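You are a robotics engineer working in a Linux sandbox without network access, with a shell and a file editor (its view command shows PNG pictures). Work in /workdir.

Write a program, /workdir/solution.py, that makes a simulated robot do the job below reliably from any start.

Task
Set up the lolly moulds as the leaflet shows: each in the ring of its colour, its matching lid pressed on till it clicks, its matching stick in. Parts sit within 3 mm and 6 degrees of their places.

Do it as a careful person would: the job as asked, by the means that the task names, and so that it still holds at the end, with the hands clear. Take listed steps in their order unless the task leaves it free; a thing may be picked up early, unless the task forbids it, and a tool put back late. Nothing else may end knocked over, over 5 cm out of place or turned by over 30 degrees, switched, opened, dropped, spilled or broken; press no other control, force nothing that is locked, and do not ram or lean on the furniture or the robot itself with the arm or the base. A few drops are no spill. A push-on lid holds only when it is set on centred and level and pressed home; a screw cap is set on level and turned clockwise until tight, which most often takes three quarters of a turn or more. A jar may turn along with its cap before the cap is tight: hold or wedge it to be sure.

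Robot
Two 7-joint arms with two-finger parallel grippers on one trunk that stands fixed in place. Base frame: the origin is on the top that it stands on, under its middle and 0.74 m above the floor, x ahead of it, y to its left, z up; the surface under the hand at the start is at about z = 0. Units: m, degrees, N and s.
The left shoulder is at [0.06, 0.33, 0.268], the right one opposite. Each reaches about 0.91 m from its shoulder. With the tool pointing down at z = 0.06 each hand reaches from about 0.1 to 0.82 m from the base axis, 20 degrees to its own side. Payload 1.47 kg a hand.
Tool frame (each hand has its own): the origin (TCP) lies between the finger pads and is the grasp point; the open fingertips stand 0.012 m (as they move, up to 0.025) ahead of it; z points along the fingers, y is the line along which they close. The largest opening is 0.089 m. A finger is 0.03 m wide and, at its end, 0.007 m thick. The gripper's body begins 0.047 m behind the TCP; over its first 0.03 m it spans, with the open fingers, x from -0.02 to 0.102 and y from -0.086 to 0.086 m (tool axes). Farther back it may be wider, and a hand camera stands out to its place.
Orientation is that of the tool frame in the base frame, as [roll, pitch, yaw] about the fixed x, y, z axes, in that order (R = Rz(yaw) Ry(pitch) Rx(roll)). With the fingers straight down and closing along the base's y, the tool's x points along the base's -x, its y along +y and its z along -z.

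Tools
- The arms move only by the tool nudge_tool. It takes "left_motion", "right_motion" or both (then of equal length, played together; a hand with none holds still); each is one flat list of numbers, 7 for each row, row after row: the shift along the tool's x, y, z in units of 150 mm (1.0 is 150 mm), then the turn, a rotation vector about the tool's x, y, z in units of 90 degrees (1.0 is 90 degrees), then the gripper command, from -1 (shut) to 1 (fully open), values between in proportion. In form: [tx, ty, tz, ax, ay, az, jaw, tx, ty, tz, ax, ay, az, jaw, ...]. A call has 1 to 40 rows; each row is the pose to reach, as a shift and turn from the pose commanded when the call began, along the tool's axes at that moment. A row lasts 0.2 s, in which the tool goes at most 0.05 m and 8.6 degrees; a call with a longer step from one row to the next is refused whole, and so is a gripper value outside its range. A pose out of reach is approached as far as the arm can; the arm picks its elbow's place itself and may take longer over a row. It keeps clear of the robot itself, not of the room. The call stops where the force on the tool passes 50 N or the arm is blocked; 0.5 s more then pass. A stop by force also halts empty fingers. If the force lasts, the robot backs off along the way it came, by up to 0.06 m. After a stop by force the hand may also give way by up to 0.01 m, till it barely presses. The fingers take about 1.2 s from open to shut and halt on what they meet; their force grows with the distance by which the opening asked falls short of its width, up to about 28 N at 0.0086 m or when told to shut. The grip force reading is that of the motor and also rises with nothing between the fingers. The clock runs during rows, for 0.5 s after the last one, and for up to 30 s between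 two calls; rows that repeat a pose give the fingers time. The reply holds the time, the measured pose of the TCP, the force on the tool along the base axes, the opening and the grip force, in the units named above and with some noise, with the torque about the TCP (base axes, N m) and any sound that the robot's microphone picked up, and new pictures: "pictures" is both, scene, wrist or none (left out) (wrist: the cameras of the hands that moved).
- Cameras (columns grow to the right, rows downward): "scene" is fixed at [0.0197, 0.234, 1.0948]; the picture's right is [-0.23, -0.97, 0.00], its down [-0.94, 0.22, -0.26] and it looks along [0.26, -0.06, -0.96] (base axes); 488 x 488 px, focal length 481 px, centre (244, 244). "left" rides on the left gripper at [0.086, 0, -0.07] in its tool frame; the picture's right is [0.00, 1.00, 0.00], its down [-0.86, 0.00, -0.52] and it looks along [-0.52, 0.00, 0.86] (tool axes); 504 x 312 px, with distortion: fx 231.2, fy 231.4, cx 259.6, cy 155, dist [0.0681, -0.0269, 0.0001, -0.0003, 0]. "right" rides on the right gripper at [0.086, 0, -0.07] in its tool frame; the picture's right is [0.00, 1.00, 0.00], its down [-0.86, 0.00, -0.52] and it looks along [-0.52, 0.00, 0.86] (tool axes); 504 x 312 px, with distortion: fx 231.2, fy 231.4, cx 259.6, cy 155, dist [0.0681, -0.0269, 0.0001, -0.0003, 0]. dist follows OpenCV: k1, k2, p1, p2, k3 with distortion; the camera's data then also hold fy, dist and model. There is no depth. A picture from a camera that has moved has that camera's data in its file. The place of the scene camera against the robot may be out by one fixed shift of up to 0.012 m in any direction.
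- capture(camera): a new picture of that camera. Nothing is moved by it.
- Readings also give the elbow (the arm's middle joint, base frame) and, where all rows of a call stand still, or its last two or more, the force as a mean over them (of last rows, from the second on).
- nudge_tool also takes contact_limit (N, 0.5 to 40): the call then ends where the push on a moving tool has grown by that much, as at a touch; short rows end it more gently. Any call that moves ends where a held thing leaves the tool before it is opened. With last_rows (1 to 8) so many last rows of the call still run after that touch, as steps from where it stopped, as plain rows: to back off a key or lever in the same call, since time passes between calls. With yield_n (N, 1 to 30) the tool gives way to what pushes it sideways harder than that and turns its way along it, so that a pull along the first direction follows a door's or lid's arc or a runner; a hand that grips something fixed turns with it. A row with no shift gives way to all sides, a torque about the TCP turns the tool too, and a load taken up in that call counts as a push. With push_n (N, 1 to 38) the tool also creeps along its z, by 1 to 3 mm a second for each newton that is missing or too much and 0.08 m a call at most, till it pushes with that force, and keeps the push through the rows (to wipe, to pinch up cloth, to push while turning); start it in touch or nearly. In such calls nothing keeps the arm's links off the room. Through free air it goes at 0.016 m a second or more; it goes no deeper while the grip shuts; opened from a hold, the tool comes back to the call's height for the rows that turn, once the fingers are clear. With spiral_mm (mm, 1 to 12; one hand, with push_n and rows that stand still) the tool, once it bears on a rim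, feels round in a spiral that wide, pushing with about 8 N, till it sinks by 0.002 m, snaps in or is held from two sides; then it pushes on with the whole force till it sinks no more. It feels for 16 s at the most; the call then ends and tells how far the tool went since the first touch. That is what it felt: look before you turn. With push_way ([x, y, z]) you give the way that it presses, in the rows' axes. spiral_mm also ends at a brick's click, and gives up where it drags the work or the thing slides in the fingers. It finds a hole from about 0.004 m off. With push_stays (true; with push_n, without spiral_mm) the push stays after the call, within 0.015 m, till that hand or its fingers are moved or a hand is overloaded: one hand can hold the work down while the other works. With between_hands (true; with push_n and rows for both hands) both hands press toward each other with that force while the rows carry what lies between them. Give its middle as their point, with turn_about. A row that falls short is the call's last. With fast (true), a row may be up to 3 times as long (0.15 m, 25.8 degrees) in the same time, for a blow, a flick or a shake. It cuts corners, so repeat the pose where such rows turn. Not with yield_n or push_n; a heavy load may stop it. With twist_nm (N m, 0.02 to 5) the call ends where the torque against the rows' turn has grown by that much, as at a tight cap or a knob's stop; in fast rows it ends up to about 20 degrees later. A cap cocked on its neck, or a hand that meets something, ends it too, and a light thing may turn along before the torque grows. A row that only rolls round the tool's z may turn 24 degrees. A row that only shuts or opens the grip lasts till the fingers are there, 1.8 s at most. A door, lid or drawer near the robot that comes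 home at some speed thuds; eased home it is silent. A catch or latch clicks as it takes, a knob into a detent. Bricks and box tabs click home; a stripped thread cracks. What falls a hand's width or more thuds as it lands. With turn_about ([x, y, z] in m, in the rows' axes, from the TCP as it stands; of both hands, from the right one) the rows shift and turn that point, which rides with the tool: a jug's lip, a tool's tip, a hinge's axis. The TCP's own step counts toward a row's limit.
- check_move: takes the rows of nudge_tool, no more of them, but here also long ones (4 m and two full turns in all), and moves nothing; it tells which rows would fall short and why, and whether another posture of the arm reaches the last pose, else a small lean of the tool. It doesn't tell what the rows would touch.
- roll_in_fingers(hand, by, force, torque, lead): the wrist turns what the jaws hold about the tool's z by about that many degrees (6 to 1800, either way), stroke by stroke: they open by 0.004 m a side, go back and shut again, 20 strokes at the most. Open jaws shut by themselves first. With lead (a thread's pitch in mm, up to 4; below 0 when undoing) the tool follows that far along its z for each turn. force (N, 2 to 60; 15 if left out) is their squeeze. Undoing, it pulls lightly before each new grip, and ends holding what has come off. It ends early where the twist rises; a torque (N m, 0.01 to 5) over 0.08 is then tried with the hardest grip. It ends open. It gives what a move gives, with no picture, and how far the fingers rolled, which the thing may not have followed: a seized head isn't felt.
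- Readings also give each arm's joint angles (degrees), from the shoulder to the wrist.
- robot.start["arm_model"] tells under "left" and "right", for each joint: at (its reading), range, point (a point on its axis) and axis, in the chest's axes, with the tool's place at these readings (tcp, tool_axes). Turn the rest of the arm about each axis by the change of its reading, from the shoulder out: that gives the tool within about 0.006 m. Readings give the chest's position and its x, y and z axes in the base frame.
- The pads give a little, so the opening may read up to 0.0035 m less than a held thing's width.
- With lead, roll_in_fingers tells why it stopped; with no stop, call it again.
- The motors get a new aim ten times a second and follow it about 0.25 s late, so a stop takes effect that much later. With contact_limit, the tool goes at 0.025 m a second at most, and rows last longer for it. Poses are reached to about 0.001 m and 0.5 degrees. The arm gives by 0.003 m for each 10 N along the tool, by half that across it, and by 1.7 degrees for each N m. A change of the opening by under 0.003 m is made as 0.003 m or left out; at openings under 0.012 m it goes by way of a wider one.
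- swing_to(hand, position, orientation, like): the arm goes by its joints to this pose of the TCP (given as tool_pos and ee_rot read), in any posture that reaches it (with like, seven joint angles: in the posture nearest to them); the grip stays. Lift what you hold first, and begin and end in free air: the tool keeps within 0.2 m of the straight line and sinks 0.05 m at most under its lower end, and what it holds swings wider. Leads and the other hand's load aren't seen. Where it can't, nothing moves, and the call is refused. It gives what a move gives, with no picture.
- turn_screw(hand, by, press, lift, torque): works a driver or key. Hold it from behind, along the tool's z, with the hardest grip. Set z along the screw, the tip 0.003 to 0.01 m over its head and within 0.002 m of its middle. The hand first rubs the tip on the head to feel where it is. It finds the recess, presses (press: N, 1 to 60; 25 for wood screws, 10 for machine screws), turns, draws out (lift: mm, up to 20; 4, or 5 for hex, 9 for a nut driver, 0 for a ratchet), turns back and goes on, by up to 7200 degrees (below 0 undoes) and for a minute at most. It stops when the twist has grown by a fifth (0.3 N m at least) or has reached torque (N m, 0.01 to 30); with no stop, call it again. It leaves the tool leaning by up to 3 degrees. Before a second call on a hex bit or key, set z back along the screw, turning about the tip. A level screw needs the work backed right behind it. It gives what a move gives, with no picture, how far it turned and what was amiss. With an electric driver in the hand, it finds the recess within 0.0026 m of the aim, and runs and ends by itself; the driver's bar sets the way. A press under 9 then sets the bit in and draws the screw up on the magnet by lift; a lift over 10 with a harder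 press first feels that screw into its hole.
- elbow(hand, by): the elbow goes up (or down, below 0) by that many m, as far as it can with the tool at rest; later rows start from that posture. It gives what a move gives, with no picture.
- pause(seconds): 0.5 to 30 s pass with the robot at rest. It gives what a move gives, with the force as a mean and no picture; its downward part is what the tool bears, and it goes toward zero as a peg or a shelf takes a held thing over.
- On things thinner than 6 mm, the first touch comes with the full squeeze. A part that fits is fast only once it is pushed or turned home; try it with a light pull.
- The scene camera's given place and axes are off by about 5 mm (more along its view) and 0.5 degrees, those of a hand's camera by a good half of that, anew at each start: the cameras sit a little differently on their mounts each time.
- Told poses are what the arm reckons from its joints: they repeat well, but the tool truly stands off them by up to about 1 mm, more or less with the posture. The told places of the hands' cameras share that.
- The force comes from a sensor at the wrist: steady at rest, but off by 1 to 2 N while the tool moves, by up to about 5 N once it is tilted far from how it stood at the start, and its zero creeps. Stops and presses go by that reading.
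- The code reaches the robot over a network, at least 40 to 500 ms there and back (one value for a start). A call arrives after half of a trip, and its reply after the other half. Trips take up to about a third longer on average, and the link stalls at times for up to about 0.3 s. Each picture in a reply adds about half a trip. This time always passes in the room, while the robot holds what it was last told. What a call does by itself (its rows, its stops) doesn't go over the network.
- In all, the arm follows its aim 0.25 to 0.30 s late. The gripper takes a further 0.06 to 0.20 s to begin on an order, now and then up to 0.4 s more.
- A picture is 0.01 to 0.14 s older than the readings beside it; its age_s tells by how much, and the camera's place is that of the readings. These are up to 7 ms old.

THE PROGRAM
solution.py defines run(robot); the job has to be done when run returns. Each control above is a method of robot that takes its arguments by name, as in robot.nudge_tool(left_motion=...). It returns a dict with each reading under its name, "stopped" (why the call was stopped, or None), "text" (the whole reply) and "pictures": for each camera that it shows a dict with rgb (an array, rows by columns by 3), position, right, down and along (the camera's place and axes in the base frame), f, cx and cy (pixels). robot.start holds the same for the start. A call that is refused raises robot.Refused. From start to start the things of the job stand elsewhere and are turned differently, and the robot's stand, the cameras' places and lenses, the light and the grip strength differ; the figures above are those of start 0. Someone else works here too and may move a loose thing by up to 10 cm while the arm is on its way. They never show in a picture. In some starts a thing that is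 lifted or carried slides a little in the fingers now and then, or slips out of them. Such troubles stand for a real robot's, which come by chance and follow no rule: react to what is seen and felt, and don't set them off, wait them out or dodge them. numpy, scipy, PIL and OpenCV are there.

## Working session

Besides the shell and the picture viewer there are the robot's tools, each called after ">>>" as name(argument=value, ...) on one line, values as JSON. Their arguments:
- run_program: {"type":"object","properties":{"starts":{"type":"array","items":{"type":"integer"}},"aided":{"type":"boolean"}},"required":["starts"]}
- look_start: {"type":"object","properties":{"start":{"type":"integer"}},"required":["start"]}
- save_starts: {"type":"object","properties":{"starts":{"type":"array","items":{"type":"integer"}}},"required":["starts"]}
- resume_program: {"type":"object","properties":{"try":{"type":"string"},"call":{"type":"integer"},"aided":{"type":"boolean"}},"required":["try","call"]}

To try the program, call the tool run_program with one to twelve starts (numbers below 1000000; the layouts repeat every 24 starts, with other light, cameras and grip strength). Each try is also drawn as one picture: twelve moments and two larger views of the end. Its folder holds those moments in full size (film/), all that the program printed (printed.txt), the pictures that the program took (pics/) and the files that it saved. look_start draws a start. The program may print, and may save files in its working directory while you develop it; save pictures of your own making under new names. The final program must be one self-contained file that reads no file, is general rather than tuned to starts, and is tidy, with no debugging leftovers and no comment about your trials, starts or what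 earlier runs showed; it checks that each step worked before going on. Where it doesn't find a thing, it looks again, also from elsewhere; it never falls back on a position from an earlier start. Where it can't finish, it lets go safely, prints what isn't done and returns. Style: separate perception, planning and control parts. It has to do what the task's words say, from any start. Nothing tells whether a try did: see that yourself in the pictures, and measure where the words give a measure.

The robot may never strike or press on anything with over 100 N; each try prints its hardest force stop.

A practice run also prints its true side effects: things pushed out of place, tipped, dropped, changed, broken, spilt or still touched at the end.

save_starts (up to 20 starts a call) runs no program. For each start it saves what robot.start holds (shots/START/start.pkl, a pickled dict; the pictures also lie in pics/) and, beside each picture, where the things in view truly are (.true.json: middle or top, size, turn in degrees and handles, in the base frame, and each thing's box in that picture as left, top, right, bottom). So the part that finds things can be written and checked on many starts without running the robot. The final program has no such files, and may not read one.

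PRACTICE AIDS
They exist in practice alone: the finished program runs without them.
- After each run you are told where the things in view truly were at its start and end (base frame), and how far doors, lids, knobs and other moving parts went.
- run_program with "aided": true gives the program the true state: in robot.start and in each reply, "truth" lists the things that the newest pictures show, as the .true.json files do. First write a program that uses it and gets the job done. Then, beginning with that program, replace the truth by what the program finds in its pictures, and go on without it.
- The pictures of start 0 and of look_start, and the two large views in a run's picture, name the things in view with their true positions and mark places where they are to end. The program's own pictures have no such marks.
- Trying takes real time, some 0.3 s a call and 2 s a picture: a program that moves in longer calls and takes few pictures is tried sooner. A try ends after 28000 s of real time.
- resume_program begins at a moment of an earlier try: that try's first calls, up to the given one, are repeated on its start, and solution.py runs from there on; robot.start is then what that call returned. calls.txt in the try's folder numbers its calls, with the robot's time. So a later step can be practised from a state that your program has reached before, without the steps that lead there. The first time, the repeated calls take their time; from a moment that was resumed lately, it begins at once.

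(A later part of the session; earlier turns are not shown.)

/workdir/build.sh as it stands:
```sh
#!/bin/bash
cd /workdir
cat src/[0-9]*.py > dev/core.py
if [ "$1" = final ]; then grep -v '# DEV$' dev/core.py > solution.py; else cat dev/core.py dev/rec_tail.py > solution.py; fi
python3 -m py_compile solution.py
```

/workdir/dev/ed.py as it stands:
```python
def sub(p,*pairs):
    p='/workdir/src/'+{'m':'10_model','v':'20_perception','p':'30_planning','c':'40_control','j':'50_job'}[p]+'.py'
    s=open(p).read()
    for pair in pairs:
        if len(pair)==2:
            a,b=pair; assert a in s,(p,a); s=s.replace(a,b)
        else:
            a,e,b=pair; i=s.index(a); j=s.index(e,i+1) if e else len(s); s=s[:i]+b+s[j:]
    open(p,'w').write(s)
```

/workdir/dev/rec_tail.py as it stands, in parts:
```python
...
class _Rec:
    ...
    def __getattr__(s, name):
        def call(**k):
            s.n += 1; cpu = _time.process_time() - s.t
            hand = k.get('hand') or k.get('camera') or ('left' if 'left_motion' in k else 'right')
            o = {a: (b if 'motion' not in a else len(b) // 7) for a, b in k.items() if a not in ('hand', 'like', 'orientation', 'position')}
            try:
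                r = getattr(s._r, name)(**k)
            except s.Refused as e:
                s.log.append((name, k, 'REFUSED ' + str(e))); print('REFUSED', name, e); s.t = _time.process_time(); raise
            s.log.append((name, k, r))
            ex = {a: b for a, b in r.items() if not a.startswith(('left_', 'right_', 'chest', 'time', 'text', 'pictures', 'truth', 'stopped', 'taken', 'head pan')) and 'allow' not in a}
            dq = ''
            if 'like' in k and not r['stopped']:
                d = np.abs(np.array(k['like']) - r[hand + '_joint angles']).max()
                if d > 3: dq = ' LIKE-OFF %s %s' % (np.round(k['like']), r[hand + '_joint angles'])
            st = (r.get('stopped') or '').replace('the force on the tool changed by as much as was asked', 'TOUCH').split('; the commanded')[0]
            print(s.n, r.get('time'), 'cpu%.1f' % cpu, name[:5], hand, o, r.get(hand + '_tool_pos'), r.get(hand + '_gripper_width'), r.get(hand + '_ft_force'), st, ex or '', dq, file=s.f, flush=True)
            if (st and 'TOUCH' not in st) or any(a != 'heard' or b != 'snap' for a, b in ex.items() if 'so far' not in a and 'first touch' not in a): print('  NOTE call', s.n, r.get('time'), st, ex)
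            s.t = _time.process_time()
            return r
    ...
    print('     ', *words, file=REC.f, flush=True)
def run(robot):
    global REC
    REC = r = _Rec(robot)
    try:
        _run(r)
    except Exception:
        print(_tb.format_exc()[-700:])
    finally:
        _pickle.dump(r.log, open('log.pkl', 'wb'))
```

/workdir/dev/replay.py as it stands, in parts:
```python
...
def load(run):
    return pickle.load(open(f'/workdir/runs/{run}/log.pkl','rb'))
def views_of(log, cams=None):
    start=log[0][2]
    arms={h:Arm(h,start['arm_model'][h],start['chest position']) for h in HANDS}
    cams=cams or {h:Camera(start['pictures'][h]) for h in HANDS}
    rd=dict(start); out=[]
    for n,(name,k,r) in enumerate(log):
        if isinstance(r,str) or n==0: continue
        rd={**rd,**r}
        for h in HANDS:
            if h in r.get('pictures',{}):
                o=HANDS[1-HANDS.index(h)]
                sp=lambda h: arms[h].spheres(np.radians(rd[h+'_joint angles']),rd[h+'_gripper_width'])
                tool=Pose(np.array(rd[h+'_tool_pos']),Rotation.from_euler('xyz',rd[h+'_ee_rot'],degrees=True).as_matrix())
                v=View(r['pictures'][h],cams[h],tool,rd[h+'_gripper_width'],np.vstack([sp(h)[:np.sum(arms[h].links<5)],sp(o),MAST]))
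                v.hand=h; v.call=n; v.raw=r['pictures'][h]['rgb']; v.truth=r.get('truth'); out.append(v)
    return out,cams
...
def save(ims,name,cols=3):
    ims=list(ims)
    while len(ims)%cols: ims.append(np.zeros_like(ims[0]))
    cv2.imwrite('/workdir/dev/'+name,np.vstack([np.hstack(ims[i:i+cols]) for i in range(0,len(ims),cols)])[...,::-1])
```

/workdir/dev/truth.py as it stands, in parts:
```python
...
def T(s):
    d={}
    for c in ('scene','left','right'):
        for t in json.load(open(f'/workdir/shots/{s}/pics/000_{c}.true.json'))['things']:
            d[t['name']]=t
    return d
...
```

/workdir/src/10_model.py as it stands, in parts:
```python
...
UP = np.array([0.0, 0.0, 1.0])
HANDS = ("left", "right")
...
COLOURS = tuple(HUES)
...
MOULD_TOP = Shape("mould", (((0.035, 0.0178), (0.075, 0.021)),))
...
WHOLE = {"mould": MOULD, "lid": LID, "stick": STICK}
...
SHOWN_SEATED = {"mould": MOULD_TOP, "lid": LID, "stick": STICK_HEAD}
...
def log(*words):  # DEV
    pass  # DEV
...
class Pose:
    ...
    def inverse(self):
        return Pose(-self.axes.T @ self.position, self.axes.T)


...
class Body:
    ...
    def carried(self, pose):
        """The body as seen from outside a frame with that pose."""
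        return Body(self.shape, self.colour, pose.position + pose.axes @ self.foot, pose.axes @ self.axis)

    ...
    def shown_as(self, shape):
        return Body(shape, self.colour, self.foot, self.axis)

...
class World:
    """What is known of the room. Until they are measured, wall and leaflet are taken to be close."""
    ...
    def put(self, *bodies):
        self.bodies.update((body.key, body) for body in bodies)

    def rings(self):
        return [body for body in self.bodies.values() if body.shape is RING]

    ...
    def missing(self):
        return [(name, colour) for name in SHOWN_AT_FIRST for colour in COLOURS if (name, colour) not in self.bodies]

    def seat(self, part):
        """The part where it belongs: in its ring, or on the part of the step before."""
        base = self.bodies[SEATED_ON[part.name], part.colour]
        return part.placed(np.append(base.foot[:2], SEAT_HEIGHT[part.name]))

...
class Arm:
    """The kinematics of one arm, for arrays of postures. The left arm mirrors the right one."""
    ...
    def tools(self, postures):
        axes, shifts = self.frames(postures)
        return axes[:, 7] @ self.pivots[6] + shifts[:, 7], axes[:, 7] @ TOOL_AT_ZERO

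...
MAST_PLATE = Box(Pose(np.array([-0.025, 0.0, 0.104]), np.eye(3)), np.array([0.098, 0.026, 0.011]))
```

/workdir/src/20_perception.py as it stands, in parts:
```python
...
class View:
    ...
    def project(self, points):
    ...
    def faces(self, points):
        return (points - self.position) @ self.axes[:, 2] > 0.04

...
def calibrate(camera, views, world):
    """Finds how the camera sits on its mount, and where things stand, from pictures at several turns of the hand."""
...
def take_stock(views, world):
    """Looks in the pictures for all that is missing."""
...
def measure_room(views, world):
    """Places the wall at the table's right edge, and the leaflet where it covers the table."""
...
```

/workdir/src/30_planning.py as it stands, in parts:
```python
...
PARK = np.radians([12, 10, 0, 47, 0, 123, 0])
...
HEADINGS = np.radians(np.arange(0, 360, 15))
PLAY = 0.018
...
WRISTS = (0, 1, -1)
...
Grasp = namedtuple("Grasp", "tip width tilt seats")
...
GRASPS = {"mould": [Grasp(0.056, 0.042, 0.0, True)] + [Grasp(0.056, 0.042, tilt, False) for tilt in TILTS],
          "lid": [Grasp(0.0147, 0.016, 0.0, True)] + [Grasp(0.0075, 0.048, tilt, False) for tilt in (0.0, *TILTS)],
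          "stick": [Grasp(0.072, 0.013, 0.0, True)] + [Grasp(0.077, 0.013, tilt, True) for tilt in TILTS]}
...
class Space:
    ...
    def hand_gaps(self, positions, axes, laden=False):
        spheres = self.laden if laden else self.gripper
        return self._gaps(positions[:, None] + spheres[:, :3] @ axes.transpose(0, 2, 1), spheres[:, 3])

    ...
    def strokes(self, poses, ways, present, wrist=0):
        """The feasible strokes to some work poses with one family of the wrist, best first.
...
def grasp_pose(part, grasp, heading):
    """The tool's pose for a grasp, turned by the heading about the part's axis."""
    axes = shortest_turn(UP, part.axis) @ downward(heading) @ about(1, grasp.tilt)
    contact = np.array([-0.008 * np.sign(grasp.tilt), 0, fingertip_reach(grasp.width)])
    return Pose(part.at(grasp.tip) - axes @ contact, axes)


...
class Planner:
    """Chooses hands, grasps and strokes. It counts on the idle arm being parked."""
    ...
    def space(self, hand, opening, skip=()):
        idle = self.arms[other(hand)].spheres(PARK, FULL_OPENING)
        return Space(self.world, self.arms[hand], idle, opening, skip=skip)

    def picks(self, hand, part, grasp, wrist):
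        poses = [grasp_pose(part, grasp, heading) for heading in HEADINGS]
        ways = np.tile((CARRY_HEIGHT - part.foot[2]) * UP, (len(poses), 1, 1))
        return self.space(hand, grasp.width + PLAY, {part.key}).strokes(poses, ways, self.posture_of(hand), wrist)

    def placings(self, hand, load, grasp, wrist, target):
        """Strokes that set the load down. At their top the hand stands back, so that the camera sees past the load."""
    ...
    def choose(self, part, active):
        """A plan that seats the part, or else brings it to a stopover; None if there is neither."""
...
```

```bash
cd /workdir/dev && python3 - <<'E'
s=open('rec_tail.py').read()
s=s.replace("print('REFUSED', name, e);","print(s.n, 'REFUSED', name, e, file=s.f, flush=True);")
s=s.replace("print('  NOTE call', s.n, r.get('time'), st, ex)","print('  NOTE call', s.n, r.get('time'), st, ex, file=s.f)")
s=s.replace("""def run(robot):
    global REC""","""import builtins as _b
def print(*a, **k):
    if 'file' in k: return _b.print(*a, **k)
    _b.print('  PRINT', *a, file=REC.f, flush=True); SAID.append(' '.join(map(str, a))[:110])
SAID = []
def run(robot):
    global REC""")
s=s.replace("print(_tb.format_exc()[-700:])","print(_tb.format_exc(), file=r.f); print('CRASH', _tb.format_exc()[-100:])")
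s=s.replace("    finally:\n","    finally:\n        _b.print(len(SAID), 'lines; last:', SAID[-1] if SAID else '')\n")
open('rec_tail.py','w').write(s)
E
cat >> t_swings.py <<'E'
print('----')
import collections
for nm,f in (('|j5|',lambda a,b:max(abs(a[4]),abs(b[4]))),('min j6',lambda a,b:min(a[5],b[5])),('|j3|',lambda a,b:max(abs(a[2]),abs(b[2]))),('stride',lambda a,b:np.abs(a-b)[:6].max())):
    t=collections.defaultdict(lambda:[0,0])
    for r in rows:
        if abs(r[10][1])<6: continue
        if nm=='stride' and max(abs(r[9][4]),abs(r[10][4]))<60: continue
        t[int(f(r[9],r[10])//15*15)][int(not r[4] or r[8]>15)]+=1
    print(nm,dict(sorted(t.items())))
E
python3 t_swings.py | sed -n '/----/,$p'; cat truth.py; ls ../shots | tr '\n' ' '
```

```text
----
|j5| {0: [375, 0], 15: [16, 0], 30: [10, 0], 45: [2, 0], 60: [0, 3], 75: [14, 16], 105: [2, 0], 120: [1, 0], 135: [1, 0], 150: [26, 54], 165: [4, 36]}
min j6 {-90: [2, 13], -75: [30, 76], -60: [2, 1], -45: [2, 1], -30: [2, 0], -15: [5, 0], 0: [5, 0], 15: [1, 14], 30: [3, 3], 45: [30, 1], 60: [252, 0], 75: [116, 0], 105: [1, 0]}
|j3| {0: [330, 5], 15: [50, 19], 30: [36, 8], 45: [23, 25], 60: [6, 35], 75: [2, 4], 90: [2, 6], 105: [2, 7]}
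stride {30: [7, 0], 45: [4, 0], 60: [5, 10], 75: [27, 32], 90: [3, 31], 105: [1, 12], 120: [1, 13], 135: [0, 5], 150: [0, 1], 165: [0, 5]}
import json, pickle, numpy as np
def T(s):
    d={}
    for c in ('scene','left','right'):
        for t in json.load(open(f'/workdir/shots/{s}/pics/000_{c}.true.json'))['things']:
            d[t['name']]=t
    return d
if __name__=='__main__':
  names=set()
  for s in range(24):
    d=T(s); names|=set(d)
    st=pickle.load(open(f'/workdir/shots/{s}/start.pkl','rb'))
    f=lambda n: ('%d,%d'%(d[n]['centre'][0]*1000,d[n]['centre'][1]*1000)) if n in d else '-'
    C='red orange yellow green blue purple'.split()
    print(s,'stand',f('lolly stand'),d.get('lolly stand',{}).get('yaw'),'L',st['left_tool_pos'],'R',st['right_tool_pos'], st['chest position'])
    print('   M',*[f(c+' lolly mould') for c in C],'| L',*[f(c+' mould lid') for c in C],'| S',*[f(c+' lolly stick') for c in C])
  print(names)
  import collections
  sz=collections.Counter()
  for s in range(24):
    for n,t in T(s).items(): sz[(n.split(' ',1)[1],tuple(t['size']),tuple(t['foot_top_z']))]+=1
  print(sz)
0 1 10 11 12 13 14 15 16 17 18 19 2 20 21 22 23 3 4 5 6 7 8 9 
```

```bash
cd /workdir/dev && python3 - <<'E'
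from ed import sub
sub('p',('''        """Splits a joint move until''','''        middle = (start + goal) / 2''','''        """Splits a joint move until the tool keeps near the straight line of each piece.

        The robot finds a posture with the forearm rolled far over only from a similar one.
        """
        shares = np.linspace(0, 1, 9)[:, None]
        positions = self.arm.tools(start + shares * (goal - start))[0]
        astray = np.linalg.norm(positions - positions[0] - shares * (positions[-1] - positions[0]), axis=1).max()
        easy = min(max(abs(start[4]), abs(goal[4])), np.abs(goal - start)[:6].max()) < np.radians(45)
        if easy and astray < 0.15 and positions[:, 2].min() > positions[[0, -1], 2].min() - 0.03:
            return [goal]
'''))
sub('j',("LONGEST_ROUTE = 12","LONGEST_ROUTE = 24"))
E
cat > layouts.py <<'E'
from replay import *
from truth import T
import glob,os,re
def full(s):
    d=dict(T(s))
    for r in sorted(glob.glob('/workdir/runs/*_start*/log.pkl')):
        n=int(re.search(r'start(\d+)',r).group(1))
        if n%24!=s: continue
        for name,k,rep in pickle.load(open(r,'rb'))[:30]:
            if not isinstance(rep,str):
                for t in rep.get('truth') or []: d.setdefault(t['name'],t)
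    return d
if __name__=='__main__':
    L={s:full(s) for s in range(24)}
    pickle.dump(L,open('layouts.pkl','wb'))
    for s,d in L.items():
        print(s,len(d),[n for n in [f'{c} {p}' for c in COLOURS for p in ('lolly mould','mould lid','lolly stick')] if n not in d],end='; ')
    print(); print({n:t for n,t in L[0].items() if 'lolly mould' not in n and 'lid' not in n and 'lolly stick' not in n})
E
cd .. && ./build.sh && cd dev && python3 layouts.py
```

```text
Traceback (most recent call last):
  File "/workdir/dev/layouts.py", line 14, in <module>
    L={s:full(s) for s in range(24)}
         ~~~~^^^
  File "/workdir/dev/layouts.py", line 9, in full
    for name,k,rep in pickle.load(open(r,'rb'))[:30]:
        ^^^^^^^^^^
ValueError: too many values to unpack (expected 3)
```

```bash
cd /workdir/dev && sed -i "s#/workdir/runs/\*_start\*/log.pkl#/workdir/runs/01[1-9]_start*/log.pkl#" layouts.py && python3 layouts.py
```

```text
0 16 ['green mould lid', 'blue mould lid', 'purple mould lid']; 1 16 ['green mould lid', 'blue mould lid', 'purple mould lid']; 2 16 ['green mould lid', 'blue mould lid', 'purple mould lid']; 3 16 ['green mould lid', 'blue mould lid', 'purple mould lid']; 4 17 ['blue mould lid', 'purple mould lid']; 5 16 ['green mould lid', 'blue mould lid', 'purple mould lid']; 6 16 ['green mould lid', 'blue mould lid', 'purple mould lid']; 7 17 ['blue mould lid', 'purple mould lid']; 8 16 ['green mould lid', 'blue mould lid', 'purple mould lid']; 9 17 ['blue mould lid', 'purple mould lid']; 10 18 ['purple mould lid']; 11 17 ['blue mould lid', 'purple mould lid']; 12 20 []; 13 19 []; 14 16 ['green mould lid', 'blue mould lid', 'purple mould lid']; 15 16 ['red mould lid', 'orange lolly mould', 'blue lolly mould', 'purple mould lid']; 16 16 ['red mould lid',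 'blue mould lid', 'purple mould lid']; 17 16 ['green mould lid', 'blue mould lid', 'purple mould lid']; 18 16 ['green mould lid', 'blue mould lid', 'purple mould lid']; 19 16 ['green mould lid', 'blue mould lid', 'purple mould lid']; 20 16 ['green mould lid', 'blue mould lid', 'purple mould lid']; 21 16 ['green mould lid', 'blue mould lid', 'purple mould lid']; 22 16 ['green mould lid', 'blue mould lid', 'purple mould lid']; 23 16 ['green mould lid', 'blue mould lid', 'purple mould lid']; 
{'lolly stand': {'name': 'lolly stand', 'centre': [0.26, 0.19, 0.021], 'size': [0.212, 0.144, 0.041], 'yaw': -90.0, 'tilt': 0, 'foot_top_z': [0.0, 0.041], 'box': [357, -6, 520, 36]}}
```

```bash
cd /workdir/dev && cat > layouts.py <<'E'
from replay import *
import glob,os,re
def survey_world(run):
    """World after the survey, cached."""
    f=f'/workdir/dev/cache/{run}.pkl'
    if os.path.exists(f): return pickle.load(open(f,'rb'))
    log=load(run); txt=open(f'/workdir/runs/{run}/calls.log').read()
    last=int(re.findall(r'^(\d+) ',txt[:txt.index('== (')],re.M)[-1])
    vs,c=views_of(log[:last+1]); w=World(); measure_room(vs[:6],w); take_stock(vs,w)
    for h in HANDS: calibrate(c[h],[v for v in vs if v.hand==h],w)
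    take_stock(vs,w)
    st={k:v for k,v in log[0][2].items() if k!='pictures'}
    os.makedirs('/workdir/dev/cache',exist_ok=True); pickle.dump((w,st),open(f,'wb')); return w,st
def latest():
    d={}
    for r in sorted(glob.glob('/workdir/runs/*_start*/calls.log')):
        run=r.split('/')[-2]
        if int(run[:3])>=12 and '== (' in open(r).read(): d.setdefault(int(run.split('start')[1])%24,run)
    return d
E
cat > t_plan.py <<'E'
from layouts import *
from multiprocessing import Pool
def go(a):
    s,run=a; w,st=survey_world(run); out=[]
    arms={h:Arm(h,st['arm_model'][h],st['chest position']) for h in HANDS}
    P=Planner(w,arms,lambda h:PARK)
    out.append(f'{s} stand {np.mean([r.foot for r in w.rings()],0)[:2].round(2)} wall {w.wall:.2f} missing {w.missing()}')
    for name in WHOLE:
        for c in COLOURS:
            if (name,c) not in w.bodies: continue
            part=w.bodies[name,c]; seat=w.seat(part); g=GRASPS[name][0]; t={}
            for wr in WRISTS:
                for h in HANDS:
                    pk=P.picks(h,part,g,wr); pl=P.placings(h,part.carried(grasp_pose(part,g,0).inverse()),g,wr,seat)
                    t[h[0],wr]=(round(pk[0].cost,1) if pk else None,round(pl[0].cost,1) if pl else None)
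                if wr==0 and min([sum(v) for v in t.values() if None not in v]+[99])<6: break
            else: out.append(f'   {name} {c} {part.foot[:2].round(2)} -> {seat.foot[:2].round(2)} '+' '.join(f'{k[0]}{k[1]}:{v[0]},{v[1]}' for k,v in t.items() if v!=(None,None)).replace('None','-'))
            w.put(seat.shown_as(SHOWN_SEATED[name])); w.seated.add(part.key)
    return '\n'.join(out)
if __name__=='__main__':
    d=latest(); d={s:r for s,r in sorted(d.items()) if len(sys.argv)<2 or str(s) in sys.argv[1:]}
    with Pool(8) as p:
        for o in p.map(go,d.items()): print(o)
E
nproc; time OMP_NUM_THREADS=1 OPENBLAS_NUM_THREADS=1 python3 t_plan.py
```

```text
2
0 stand [0.26 0.19] wall -0.46 missing []
   mould yellow [0.18 0.42] -> [0.29 0.12] l0:-,0.8 r0:-,0.6 l1:3.2,3.1 r1:-,3.0 l-1:4.2,3.3 r-1:-,3.2
   mould blue [0.26 0.36] -> [0.23 0.19] l0:3.4,3.1 r0:-,1.5 l1:3.2,4.3 l-1:3.5,4.3
1 stand [ 0.18 -0.01] wall -0.65 missing []
   mould purple [0.18 0.23] -> [ 0.24 -0.05] l0:-,1.8 r0:-,1.9 l1:3.3,4.2 r1:-,4.2 l-1:4.0,4.3 r-1:-,4.4
   lid green [ 0.08 -0.15] -> [ 0.11 -0.04] l0:-,1.4 r0:-,1.7 l1:-,3.8 r1:4.4,3.8 l-1:-,4.4 r-1:6.0,4.1
2 stand [ 0.26 -0.  ] wall -0.66 missing []
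   mould yellow [0.13 0.18] -> [ 0.29 -0.07] l0:-,0.6 r0:-,0.7 l1:3.4,3.0 r1:-,3.0 l-1:3.8,3.2 r-1:-,3.2
   lid yellow [ 0.56 -0.03] -> [ 0.29 -0.07] l0:-,0.8 r0:-,0.9 l1:-,3.2 r1:-,3.2 l-1:-,3.3 r-1:-,3.5
   lid blue [0.09 0.  ] -> [ 0.22 -0.  ] l0:-,1.1 r0:-,1.1 l1:-,3.4 r1:-,3.4 l-1:-,3.6 r-1:-,3.6
3 stand [0.26 0.09] wall -0.55 missing []
   mould yellow [0.15 0.23] -> [0.29 0.02] l0:-,0.7 r0:-,0.7 l1:3.6,3.0 r1:-,3.0 l-1:4.8,3.2 r-1:-,3.2
4 stand [ 0.19 -0.1 ] wall -0.76 missing []
   lid red [ 0.11 -0.46] -> [ 0.18 -0.03] l0:-,0.9 r0:-,0.9 l1:-,3.2 r1:3.9,3.2 l-1:-,3.4 r-1:4.6,3.5
   lid green [ 0.01 -0.2 ] -> [ 0.13 -0.06] l0:-,1.0 r0:-,1.3 l1:-,3.9 r1:4.3,3.5 l-1:-,3.8 r-1:4.9,3.5
5 stand [0.21 0.17] wall -0.50 missing []
   mould red [0.37 0.32] -> [0.15 0.22] l0:0.8,- l1:3.2,3.4 l-1:3.2,4.2
   mould orange [0.18 0.42] -> [0.22 0.2 ] l0:-,3.4 r0:-,0.7 l1:3.2,3.4 l-1:4.4,3.6
   mould purple [0.09 0.5 ] -> [0.27 0.12] l0:-,1.8 r0:-,1.5 l1:3.1,4.0 r1:-,4.0 l-1:3.8,4.2 r-1:-,4.0
   lid red [ 0.13 -0.06] -> [0.15 0.22] l0:1.2,- r0:2.7,- l1:3.6,3.6 r1:3.4,- l-1:3.9,4.7 r-1:3.8,-
   stick red [ 0.39 -0.07] -> [0.15 0.22] l0:2.3,4.1 r0:2.3,- l1:4.8,3.6 r1:4.7,- l-1:5.1,4.6 r-1:4.9,-
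6 stand [ 0.2  -0.02] wall -0.66 missing []
   mould orange [0.17 0.23] -> [0.21 0.02] l0:-,0.8 r0:-,0.8 l1:3.4,3.0 r1:-,3.0 l-1:4.1,3.2 r-1:-,3.2
   mould blue [0.22 0.32] -> [ 0.19 -0.05] l0:-,2.2 r0:-,2.2 l1:3.2,4.4 r1:-,4.4 l-1:3.9,4.6 r-1:-,4.7
   lid red [ 0.02 -0.16] -> [0.15 0.04] l0:-,1.0 r0:-,0.9 l1:-,3.3 r1:4.5,3.3 l-1:-,3.6 r-1:4.4,3.4
   lid orange [ 0.12 -0.19] -> [0.21 0.02] l0:-,0.9 r0:-,0.9 l1:-,3.3 r1:3.9,3.2 l-1:-,3.5 r-1:4.9,3.5
   lid blue [ 0.22 -0.39] -> [ 0.19 -0.05] l0:-,1.1 r0:-,1.2 l1:-,3.5 r1:3.6,3.5 l-1:-,3.6 r-1:4.0,3.8
7 stand [0.26 0.19] wall -0.46 missing []
   mould green [0.25 0.46] -> [0.23 0.26] l0:2.0,4.4 r0:-,2.2 l1:3.3,3.3 l-1:3.4,3.8
   mould blue [0.24 0.37] -> [0.23 0.19] l0:4.3,3.1 r0:-,1.5 l1:3.1,4.3 l-1:3.7,4.3
   lid red [0.08 0.19] -> [0.29 0.26] l0:-,1.5 r0:-,0.7 l1:4.1,3.6 l-1:4.9,3.6
8 stand [ 0.18 -0.03] wall -0.76 missing []
   mould orange [0.11 0.19] -> [ 0.19 -0.06] l0:-,0.7 r0:-,0.9 l1:3.5,3.1 r1:-,3.1 l-1:4.2,3.2 r-1:-,3.3
   lid green [ 0.23 -0.39] -> [0.24 0.02] l0:-,0.8 r0:-,0.9 l1:-,3.2 r1:3.6,3.2 l-1:-,3.4 r-1:3.9,3.4
   lid purple [ 0.12 -0.21] -> [ 0.11 -0.01] l0:-,2.5 r0:-,2.5 l1:-,4.8 r1:4.1,4.8 l-1:-,5.1 r-1:5.1,5.2
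9 stand [ 0.19 -0.11] wall -0.85 missing []
   lid orange [ 0.07 -0.51] -> [ 0.2  -0.08] l0:-,0.9 r0:-,1.1 l1:-,3.5 r1:3.5,3.5 l-1:-,3.4 r-1:3.7,3.6
   lid blue [ 0.23 -0.45] -> [ 0.18 -0.14] l0:-,1.0 r0:4.5,2.2 r1:3.7,3.8 l-1:-,6.7 r-1:3.7,3.6
10 stand [0.25 0.18] wall -0.46 missing []
   mould red [0.11 0.51] -> [0.26 0.25] l0:4.2,2.1 r0:-,0.5 l1:3.1,3.3 l-1:3.7,3.3
   mould green [0.38 0.49] -> [0.2  0.23] l0:0.7,- r0:-,2.5 l1:3.1,3.4 l-1:2.9,3.8
   mould blue [0.21 0.38] -> [0.21 0.17] l0:-,3.0 r0:-,1.6 l1:3.2,4.4 l-1:4.0,4.4 r-1:-,6.0
11 stand [ 0.26 -0.09] wall -0.76 missing []
   lid yellow [ 0.14 -0.41] -> [ 0.29 -0.16] l0:-,0.8 r0:-,1.0 l1:-,3.6 r1:6.1,3.5 l-1:-,3.4 r-1:7.4,3.6
   lid green [ 0.13 -0.18] -> [ 0.22 -0.02] l0:-,0.9 r0:-,1.0 l1:-,3.3 r1:3.8,3.3 l-1:-,3.4 r-1:4.6,3.5
12 stand [0.26 0.09] wall -0.56 missing []
   mould purple [0.07 0.19] -> [0.23 0.02] l0:-,1.6 r0:-,1.6 l1:3.7,3.9 r1:-,3.9 l-1:4.7,4.1 r-1:-,4.1
13 stand [ 0.25 -0.04] wall -0.67 missing []
   mould purple [0.07 0.2 ] -> [ 0.22 -0.11] l0:-,1.6 r0:-,2.2 l1:4.0,4.6 r1:-,4.2 l-1:5.3,4.1 r-1:-,4.4
   lid orange [ 0.08 -0.21] -> [ 0.29 -0.04] l0:-,0.8 r0:-,0.9 l1:-,3.2 r1:4.7,3.2 l-1:-,3.4 r-1:5.7,3.4
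real	1m20.758s
user	2m36.068s
sys	0m3.426s
```

```bash
cd /workdir/dev && grep -h " room " ../runs/013_start*/calls.log | awk '{$1=$1};1' | tr '\n' ';'; python3 - <<'E'
from layouts import *
import time
w,st=survey_world('013_start2')
print(w.leaflet.position,w.leaflet_width)
arms={h:Arm(h,st['arm_model'][h],st['chest position']) for h in HANDS}
P=Planner(w,arms,lambda h:PARK)
for c in COLOURS:
    p=w.bodies['mould',c]; w.put(w.seat(p).shown_as(MOULD_TOP)); w.seated.add(p.key)
for c in ('yellow','blue'):
    t=time.time(); print(c,P.choose(w.bodies['lid',c],'right'),time.time()-t)
vs,c=views_of(load('013_start2')[:25])
save([v.raw for v in vs[:6]],'a.png',3)
E
```

```text
room -0.46 [0.49 0.435 0. ] 4 0.64 0.51;room -0.76 [0.545 0.107 0. ] -4 0.89 0.445;room -0.56 [0.525 0.362 0. ] 8 0.84 0.445;room -0.675 [0.55 0.235 0. ] 0 0.8 0.45;room -0.665 [0.53 0.25 0. ] -2 0.85 0.44;room -0.555 [0.528 0.298 0. ] 10 0.83 0.475;room -0.76 [0.555 0.015 0. ] -2 0.85 0.43;room -0.505 [0.463 0.36 0. ] -6 0.71 0.49;room -0.66 [0.551 0.15 0. ] 2 0.81 0.46;room -0.46 [0.555 0.358 0. ] 2 0.81 0.455;room -0.765 [0.555 0.125 0. ] 0 0.83 0.43;room -0.855 [0.515 0.027 0. ] -2 0.9 0.445;[0.5298255  0.25000305 0.        ] 0.44
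yellow Plan(cost=np.float64(2.5231361860240398), hand='right', grasp=Grasp(tip=0.0075, width=0.048, tilt=np.float64(0.3490658503988659), seats=False), wrist=0) 0.7306194305419922
blue None 0.3661649227142334
```

View /workdir/dev/a.png

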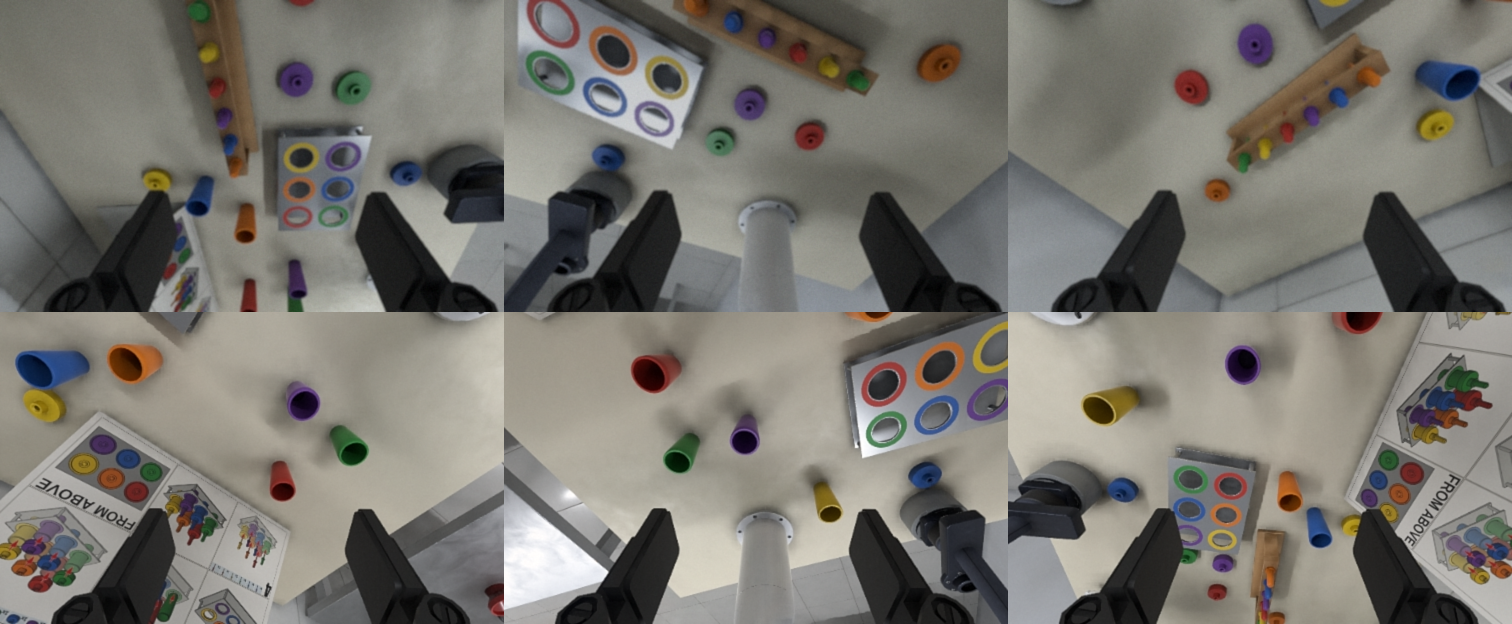

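```bash
cd /workdir/dev && python3 - <<'E'
from layouts import *
import time
w,st=survey_world('013_start2')
arms={h:Arm(h,st['arm_model'][h],st['chest position']) for h in HANDS}
P=Planner(w,arms,lambda h:PARK)
for c in COLOURS:
    p=w.bodies['mould',c]; w.put(w.seat(p).shown_as(MOULD_TOP)); w.seated.add(p.key)
for c in ('yellow','blue'):
  part=w.bodies['lid',c]; print(part.foot)
  for t in (0,8,-8,14,-14,20,-20):
    g=Grasp(0.0147+0.012*abs(np.sin(np.radians(t))),0.016,np.radians(t),False)
    poses=[grasp_pose(part,g,h) for h in HEADINGS]
    sp=P.space('right',g.width+PLAY,{part.key})
    gaps=sp.hand_gaps(np.array([p.position for p in poses]),np.array([p.axes for p in poses]))
    print(t,'best hand gap',gaps.max().round(4),np.degrees(HEADINGS[gaps.argmax()]).round(),[(h,wr,round(s[0].cost,1)) for h in HANDS for wr in WRISTS for s in [P.picks(h,part,g,wr)] if s])
vs,c=views_of(load('013_start2')[:40])
ims=[]
for v in [vs[k] for k in (0,1,4,5,6,7,8,9,10)]:
    im=cv2.resize(v.raw,None,fx=2,fy=2,interpolation=cv2.INTER_CUBIC)
    cs=np.array([(x,y,z) for x in (-1,1) for y in (-1,1) for z in (-1,1)])
    pts=MAST_PLATE.frame.position+cs*MAST_PLATE.half
    if not v.faces(pts).all(): continue
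    px=v.project(pts)*2
    for i in range(8):
        for j in range(i):
            if (cs[i]!=cs[j]).sum()==1: cv2.line(im,tuple(px[i].astype(int)),tuple(px[j].astype(int)),(0,255,255),1)
    m=px.mean(0).astype(int); x0=np.clip(m[0]-200,0,1008-400); y0=np.clip(m[1]-200,0,624-400)
    ims.append((255*(im[y0:y0+400,x0:x0+400]/255)**0.6).astype(np.uint8))
save(ims[:8],'a.png',4)
E
```

```text
[ 5.60464068e-01 -2.67350501e-02 -4.68375339e-17]
0 best hand gap 0.0015 90.0 []
8 best hand gap 0.0044 285.0 [('left', 0, np.float64(3.0)), ('right', 0, np.float64(3.0))]
-8 best hand gap 0.0149 90.0 [('left', 0, np.float64(1.3)), ('right', 0, np.float64(1.5))]
14 best hand gap 0.0087 300.0 [('left', 0, np.float64(2.1)), ('right', 0, np.float64(2.1))]
-14 best hand gap 0.0168 75.0 [('left', 0, np.float64(0.9)), ('right', 0, np.float64(1.2)), ('right', 1, np.float64(4.0)), ('right', -1, np.float64(3.8))]
20 best hand gap 0.0141 300.0 [('left', 0, np.float64(2.5)), ('right', 0, np.float64(1.4))]
-20 best hand gap 0.0176 75.0 [('left', 0, np.float64(0.8)), ('right', 0, np.float64(1.2)), ('right', 1, np.float64(3.5)), ('right', -1, np.float64(2.9))]
[9.11780118e-02 5.49590218e-04 1.38777878e-17]
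0 best hand gap -0.0197 180.0 []
8 best hand gap -0.0229 30.0 []
-8 best hand gap -0.0132 180.0 []
14 best hand gap -0.0138 30.0 []
-14 best hand gap -0.0078 165.0 []
20 best hand gap -0.0047 30.0 []
-20 best hand gap -0.0044 195.0 []
```

View /workdir/dev/a.png

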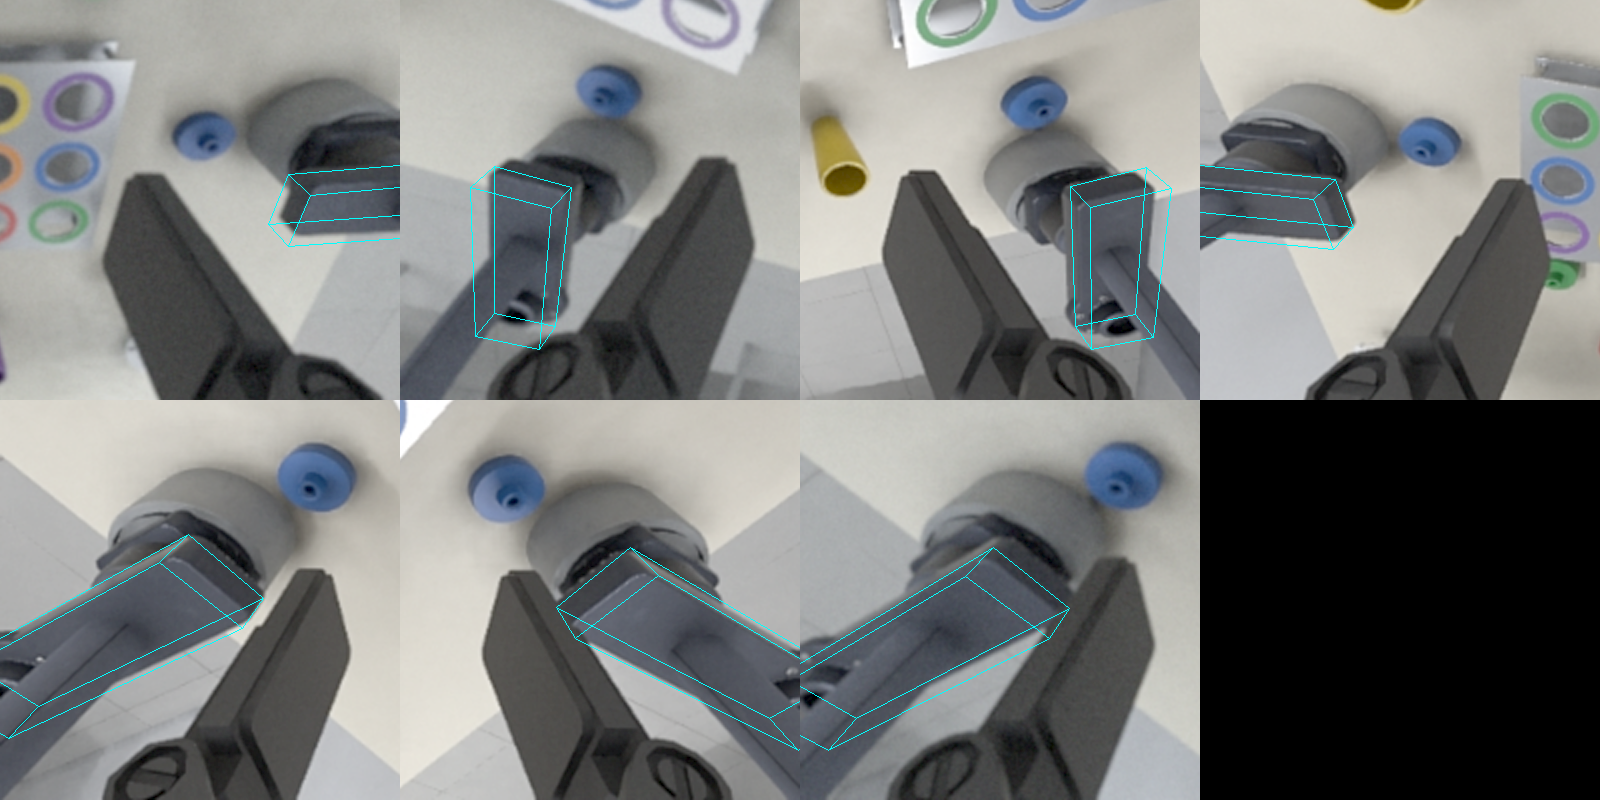

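```bash
cd /workdir/dev && python3 - <<'E'
from layouts import *
import time
w,st=survey_world('013_start2')
arms={h:Arm(h,st['arm_model'][h],st['chest position']) for h in HANDS}
P=Planner(w,arms,lambda h:PARK)
part=w.bodies['lid','blue']
for seated in (0,1):
  if seated:
    for c in COLOURS:
        p=w.bodies['mould',c]; w.put(w.seat(p).shown_as(MOULD_TOP)); w.seated.add(p.key)
  for t in (20,-20,28,-28,35,-35,45,-45):
    g=Grasp(0.0147+0.007*abs(np.sin(np.radians(t))),0.016,np.radians(t),False)
    poses=[grasp_pose(part,g,h) for h in HEADINGS]
    sp=P.space('right',g.width+PLAY,{part.key})
    gaps=sp.hand_gaps(np.array([p.position for p in poses]),np.array([p.axes for p in poses]))
    ways=[[-p.axes[:,2]*0.07,-p.axes[:,2]*0.07+UP*(0.145+0.07*p.axes[2,2])] for p in poses]
    print(seated,t,'best hand gap',gaps.max().round(4),np.degrees(HEADINGS[gaps>0.002]).round(),[(h,wr,round(float(s[0].cost),1)) for h in HANDS for wr in WRISTS for s in [P.space(h,g.width+PLAY,{part.key}).strokes(poses,ways,PARK,wr)] if s])
E
```

```text
0 20 best hand gap -0.0063 [] []
0 -20 best hand gap 0.0077 [165. 180. 195.] [('left', 0, 2.6), ('left', 1, 5.0), ('left', -1, 4.2), ('right', 0, 2.6), ('right', 1, 5.0), ('right', -1, 4.2)]
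0 28 best hand gap 0.0009 [] []
0 -28 best hand gap 0.0022 [150. 165. 180. 195. 210.] [('left', 0, 3.4), ('left', 1, 6.1), ('left', -1, 4.9), ('right', 0, 3.4), ('right', 1, 6.1), ('right', -1, 4.9)]
0 35 best hand gap 0.0051 [  0.  15.  30.  45.  60. 315. 330. 345.] [('left', 0, 3.0), ('left', 1, 5.7), ('left', -1, 4.1), ('right', 0, 2.9), ('right', 1, 5.7), ('right', -1, 4.1)]
0 -35 best hand gap 0.002 [240.] []
0 45 best hand gap 0.0128 [  0.  15.  30.  45.  60.  75. 285. 300. 315. 330. 345.] [('left', 0, 1.9), ('left', 1, 4.7), ('left', -1, 3.1), ('right', 0, 1.9), ('right', 1, 4.7), ('right', -1, 3.1)]
0 -45 best hand gap 0.0039 [105. 120. 240. 255.] [('left', 0, 2.9), ('left', 1, 6.7), ('right', 0, 2.9), ('right', 1, 6.7)]
1 20 best hand gap -0.0063 [] []
1 -20 best hand gap -0.0044 [] []
1 28 best hand gap 0.0009 [] []
1 -28 best hand gap 0.0001 [] []
1 35 best hand gap 0.0051 [  0.  15.  30.  45.  60. 315. 330. 345.] [('left', 0, 3.0), ('left', 1, 5.7), ('left', -1, 4.1), ('right', 0, 2.9), ('right', 1, 5.7), ('right', -1, 4.1)]
1 -35 best hand gap 0.002 [240.] []
1 45 best hand gap 0.0048 [ 45.  60.  75. 285. 300.] [('left', 0, 3.5), ('left', 1, 5.9), ('left', -1, 3.9), ('right', 0, 3.0), ('right', 1, 6.8), ('right', -1, 4.4)]
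1 -45 best hand gap 0.0039 [105. 120. 240. 255.] [('left', 0, 2.9), ('left', 1, 6.7), ('right', 0, 2.9), ('right', 1, 6.7)]
```

```bash
cd /workdir/runs && for d in 013_start*; do echo "$d: $(grep -E 'gone|SETBACK|found .* 1$' $d/calls.log | grep -v 'no clear way' | awk '{$1=$1};1' | cut -c1-80 | tr '\n' ';')"; done; python3 - <<'E'
import re,glob,numpy as np
for f in sorted(glob.glob('/workdir/runs/01[23]_start*/calls.log')):
    o=[]
    for l in open(f):
        m=re.match(r"\s+load \('(\w+)', '(\w+)'\) \[(.*?)\] \[(.*?)\] ([\d.]+) (\d+)",l)
        if m:
            d=np.array(m[3].split(),float); a=np.array(m[4].split(),float)
            if np.abs(d).max()>4.5 or np.abs(a).max()>4 or float(m[5])<0.6: o.append(f'{m[1]} {m[2]} {d} {a[:2]} {m[5]} {m[6]}')
        m=re.match(r"\s+high ([-\d.]+)",l)
        if m and not -0.8<float(m[1])<2.3: o.append(l.strip())
    print(f.split('/')[3],re.sub(' +',' ','; '.join(o))[:400])
E
tail -n 12 013_start4/calls.log | cut -c1-200
```

```text
013_start10: 
013_start11: 
013_start12: 
013_start13: 
013_start2: 
013_start3: 
013_start4: SETBACK ('mould', 'blue') stopped in row 6 (right hand): the held thing left the;
013_start5: SETBACK ('mould', 'yellow') it is not where it was;SETBACK ('mould', 'yellow') it is not where it was;SETBACK ('mould', 'yellow') it is not where it was;SETBACK ('mould', 'yellow') it is not where it was;SETBACK ('mould', 'yellow') it is not where it was;gone ('mould', 'yellow') [373. 131. -0.] 0.34;found mould yellow [388. 125. -0.] 1;gone ('mould', 'yellow') [388. 125. -0.] 0.33;found mould yellow [392. 115. -0.] 1;gone ('mould', 'yellow') [392. 115. -0.] 0.26;found mould yellow [365. 135. -0.] 1;
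013_start6: 
013_start7: 
013_start8: 
013_start9: gone ('mould', 'yellow') [421. 138. -0.] 0.0;found mould yellow [487. 170. 0.] 1;SETBACK ('mould', 'yellow') it is not where it was;
012_start0 stick orange [-1.8 0.4 4.6] [ 2.7 -0. ] 0.86 42
012_start1 lid red [-0. 0. 0.] [-0. 0.] 0.0 0; stick green [0. 0. 0.] [-0. -0.] 0.0 0; stick green [0. 0. 0.] [-0. -0.] 0.0 0; stick red [0. 0. 0.] [-0. -0.] 0.0 0; stick red [-0. 0. 0.] [ 0. -0.] 0.0 0
013_start10 
013_start11 
013_start12 mould purple [ 1.8 0.4 -4.6] [-0.7 -0.1] 0.88 53; mould purple [ 2.2 0.4 -5.2] [-1.1 -0.1] 0.88 53; mould purple [ 2.2 0.4 -5.4] [-1. -0.1] 0.88 53; mould purple [ 2. 0.4 -5. ] [-1. -0.2] 0.88 53; mould purple [ 2.1 0.4 -5.1] [-1.1 -0.1] 0.88 53; mould purple [ 2.1 0.4 -5.1] [-0.9 -0.1] 0.88 53
013_start13 mould blue [ 2.3 -0.4 -5.3] [-0.6 0.3] 0.67 73
013_start2 
013_start3 
013_start4 
013_start5 
013_start6 
013_start7 high 2.3; high 2.3; stick orange [-1.3 -0.1 5.1] [1.7 0.4] 0.92 44
013_start8 
013_start9 
85 155.3 cpu0.0 nudge right {'right_motion': 5, 'pictures': 'wrist'} [0.1942, 0.2287, 0.1088] 0.0598 [0.1, 0.2, -0.1]   
      glide err [ 0.  -0.2 -0.2] [-0.   0.1  0.1]
      sight ('mould', 'blue') [-0.   0.4  0. ] 0.96 131 [194.1 229.2   0. ]
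86 157.7 cpu0.0 nudge right {'right_motion': 8, 'contact_limit': 4.0} [0.1949, 0.229, 0.08] 0.0598 [0.3, 0.1, -0.3]   
      feel err [ 0.8 -0.2  0. ] [-0.   0.1  0.1]
87 159.8 cpu0.0 nudge right {'right_motion': 1} [0.1949, 0.229, 0.0802] 0.0416 [0.1, 0.0, -0.2]   
      held 0.0416 [ 0.4 -0.5 80.2] [ 0.  -0.1]
88 161.5 cpu0.0 nudge right {'right_motion': 6, 'pictures': 'wrist'} [0.1925, 0.229, 0.2242] 0.0171 [-0.2, 0.0, -0.1] stopped in row 6 (right hand): the held thing left the tool  
      glide err [-1.6 -0.2 -0.8] [ 0.2 -0.4 -0.1]
      SETBACK ('mould', 'blue') stopped in row 6 (right hand): the held thing left the tool; the commanded pose is now the measured one
89 162.8 cpu0.0 nudge right {'right_motion': 2, 'pictures': 'wrist'} [0.1928, 0.2292, 0.2243] 0.0 [0.0, 0.2, -0.1]   
      glide err [0.3 0.2 0.1] [0. 0. 0.]
```

```bash
cd /workdir/dev && cat > t_slides.py <<'E'
from replay import *
import glob,os
def scan(run):
    log=load(run); rd=dict(log[0][2]); carries=[]; cur=None; last={}; moves=[]
    for n,(name,k,r) in enumerate(log):
        if isinstance(r,str): continue
        rd={**rd,**{a:b for a,b in r.items() if b is not None}}
        h=next((h for h in HANDS if rd[h+'_finger_force']>10 and rd[h+'_gripper_width']>0.005),None)
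        if h is None: cur=None
        elif cur is None: cur=[]; carries.append(cur)
        if r.get('pictures') and r.get('truth'):
            held=None
            if h:
                T=Pose(np.array(rd[h+'_tool_pos']),Rotation.from_euler('xyz',rd[h+'_ee_rot'],degrees=True).as_matrix()).inverse()
                c=[(np.linalg.norm(p),t['name'],p,t['tilt']) for t in r['truth'] for p in [T.position+T.axes@np.array(t['centre'])] if 'stand' not in t['name'] and 'holder' not in t['name']]
                c=[x for x in c if np.hypot(x[2][0],x[2][1])<0.04 and x[0]<0.075]
                if c: b=min(c,key=lambda x:x[0]); cur.append((n,b[1],b[2],b[3])); held=b[1]; last.pop(held,None)
            for t in r['truth']:
                if t['name']==held: continue
                p=np.array(t['centre'])
                if t['name'] in last and np.linalg.norm(p-last[t['name']][1])>0.004 and not (p[2]>0.04 and p[2]>last[t['name']][1][2]+0.004): moves.append(f"{t['name']} calls {last[t['name']][0]}-{n} {last[t['name']][1]}->{p} tilt {t['tilt']}")
                last[t['name']]=(n,p)
    out=[]
    nom={'mould':0.0425,'lid':0.028,'stick':0.0475}
    for c in carries:
        if not c: continue
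        kind=c[0][1].split()[-1]
        P=np.array([x[2] for x in c]); 
        if np.abs(P-[0,0,nom[kind]]).max()>0.0026 or max(x[3] for x in c)>1: out.append(c[0][1]+' '+' '.join(f'{x[0]}:{(x[2]*1000).round().astype(int)}t{x[3]}' for x in c[:4]))
    return len(carries),out,moves
for d in sorted(glob.glob('/workdir/runs/%s_start*'%sys.argv[1])):
    n,o,m=scan(os.path.basename(d)); print(os.path.basename(d),n,'carries'); 
    for x in o: print('    slide',x)
    for x in m: print('    moved',x)
E
python3 t_slides.py '01[23]'
```

```text
012_start0 18 carries
012_start1 18 carries
013_start10 2 carries
013_start11 11 carries
013_start12 2 carries
013_start13 9 carries
013_start2 3 carries
013_start3 2 carries
013_start4 5 carries
    moved blue lolly mould calls 85-88 [0.195 0.229 0.038]->[0.232 0.266 0.019] tilt 85
013_start5 12 carries
013_start6 5 carries
013_start7 18 carries
013_start8 5 carries
013_start9 10 carries
    slide orange mould lid 174:[ 0  0 28]t0 182:[ 0  0 28]t28 189:[ 0  0 28]t28 196:[ 0  0 28]t28
    moved yellow lolly mould calls 37-38 [0.421 0.137 0.038]->[0.488 0.17  0.038] tilt 2
```

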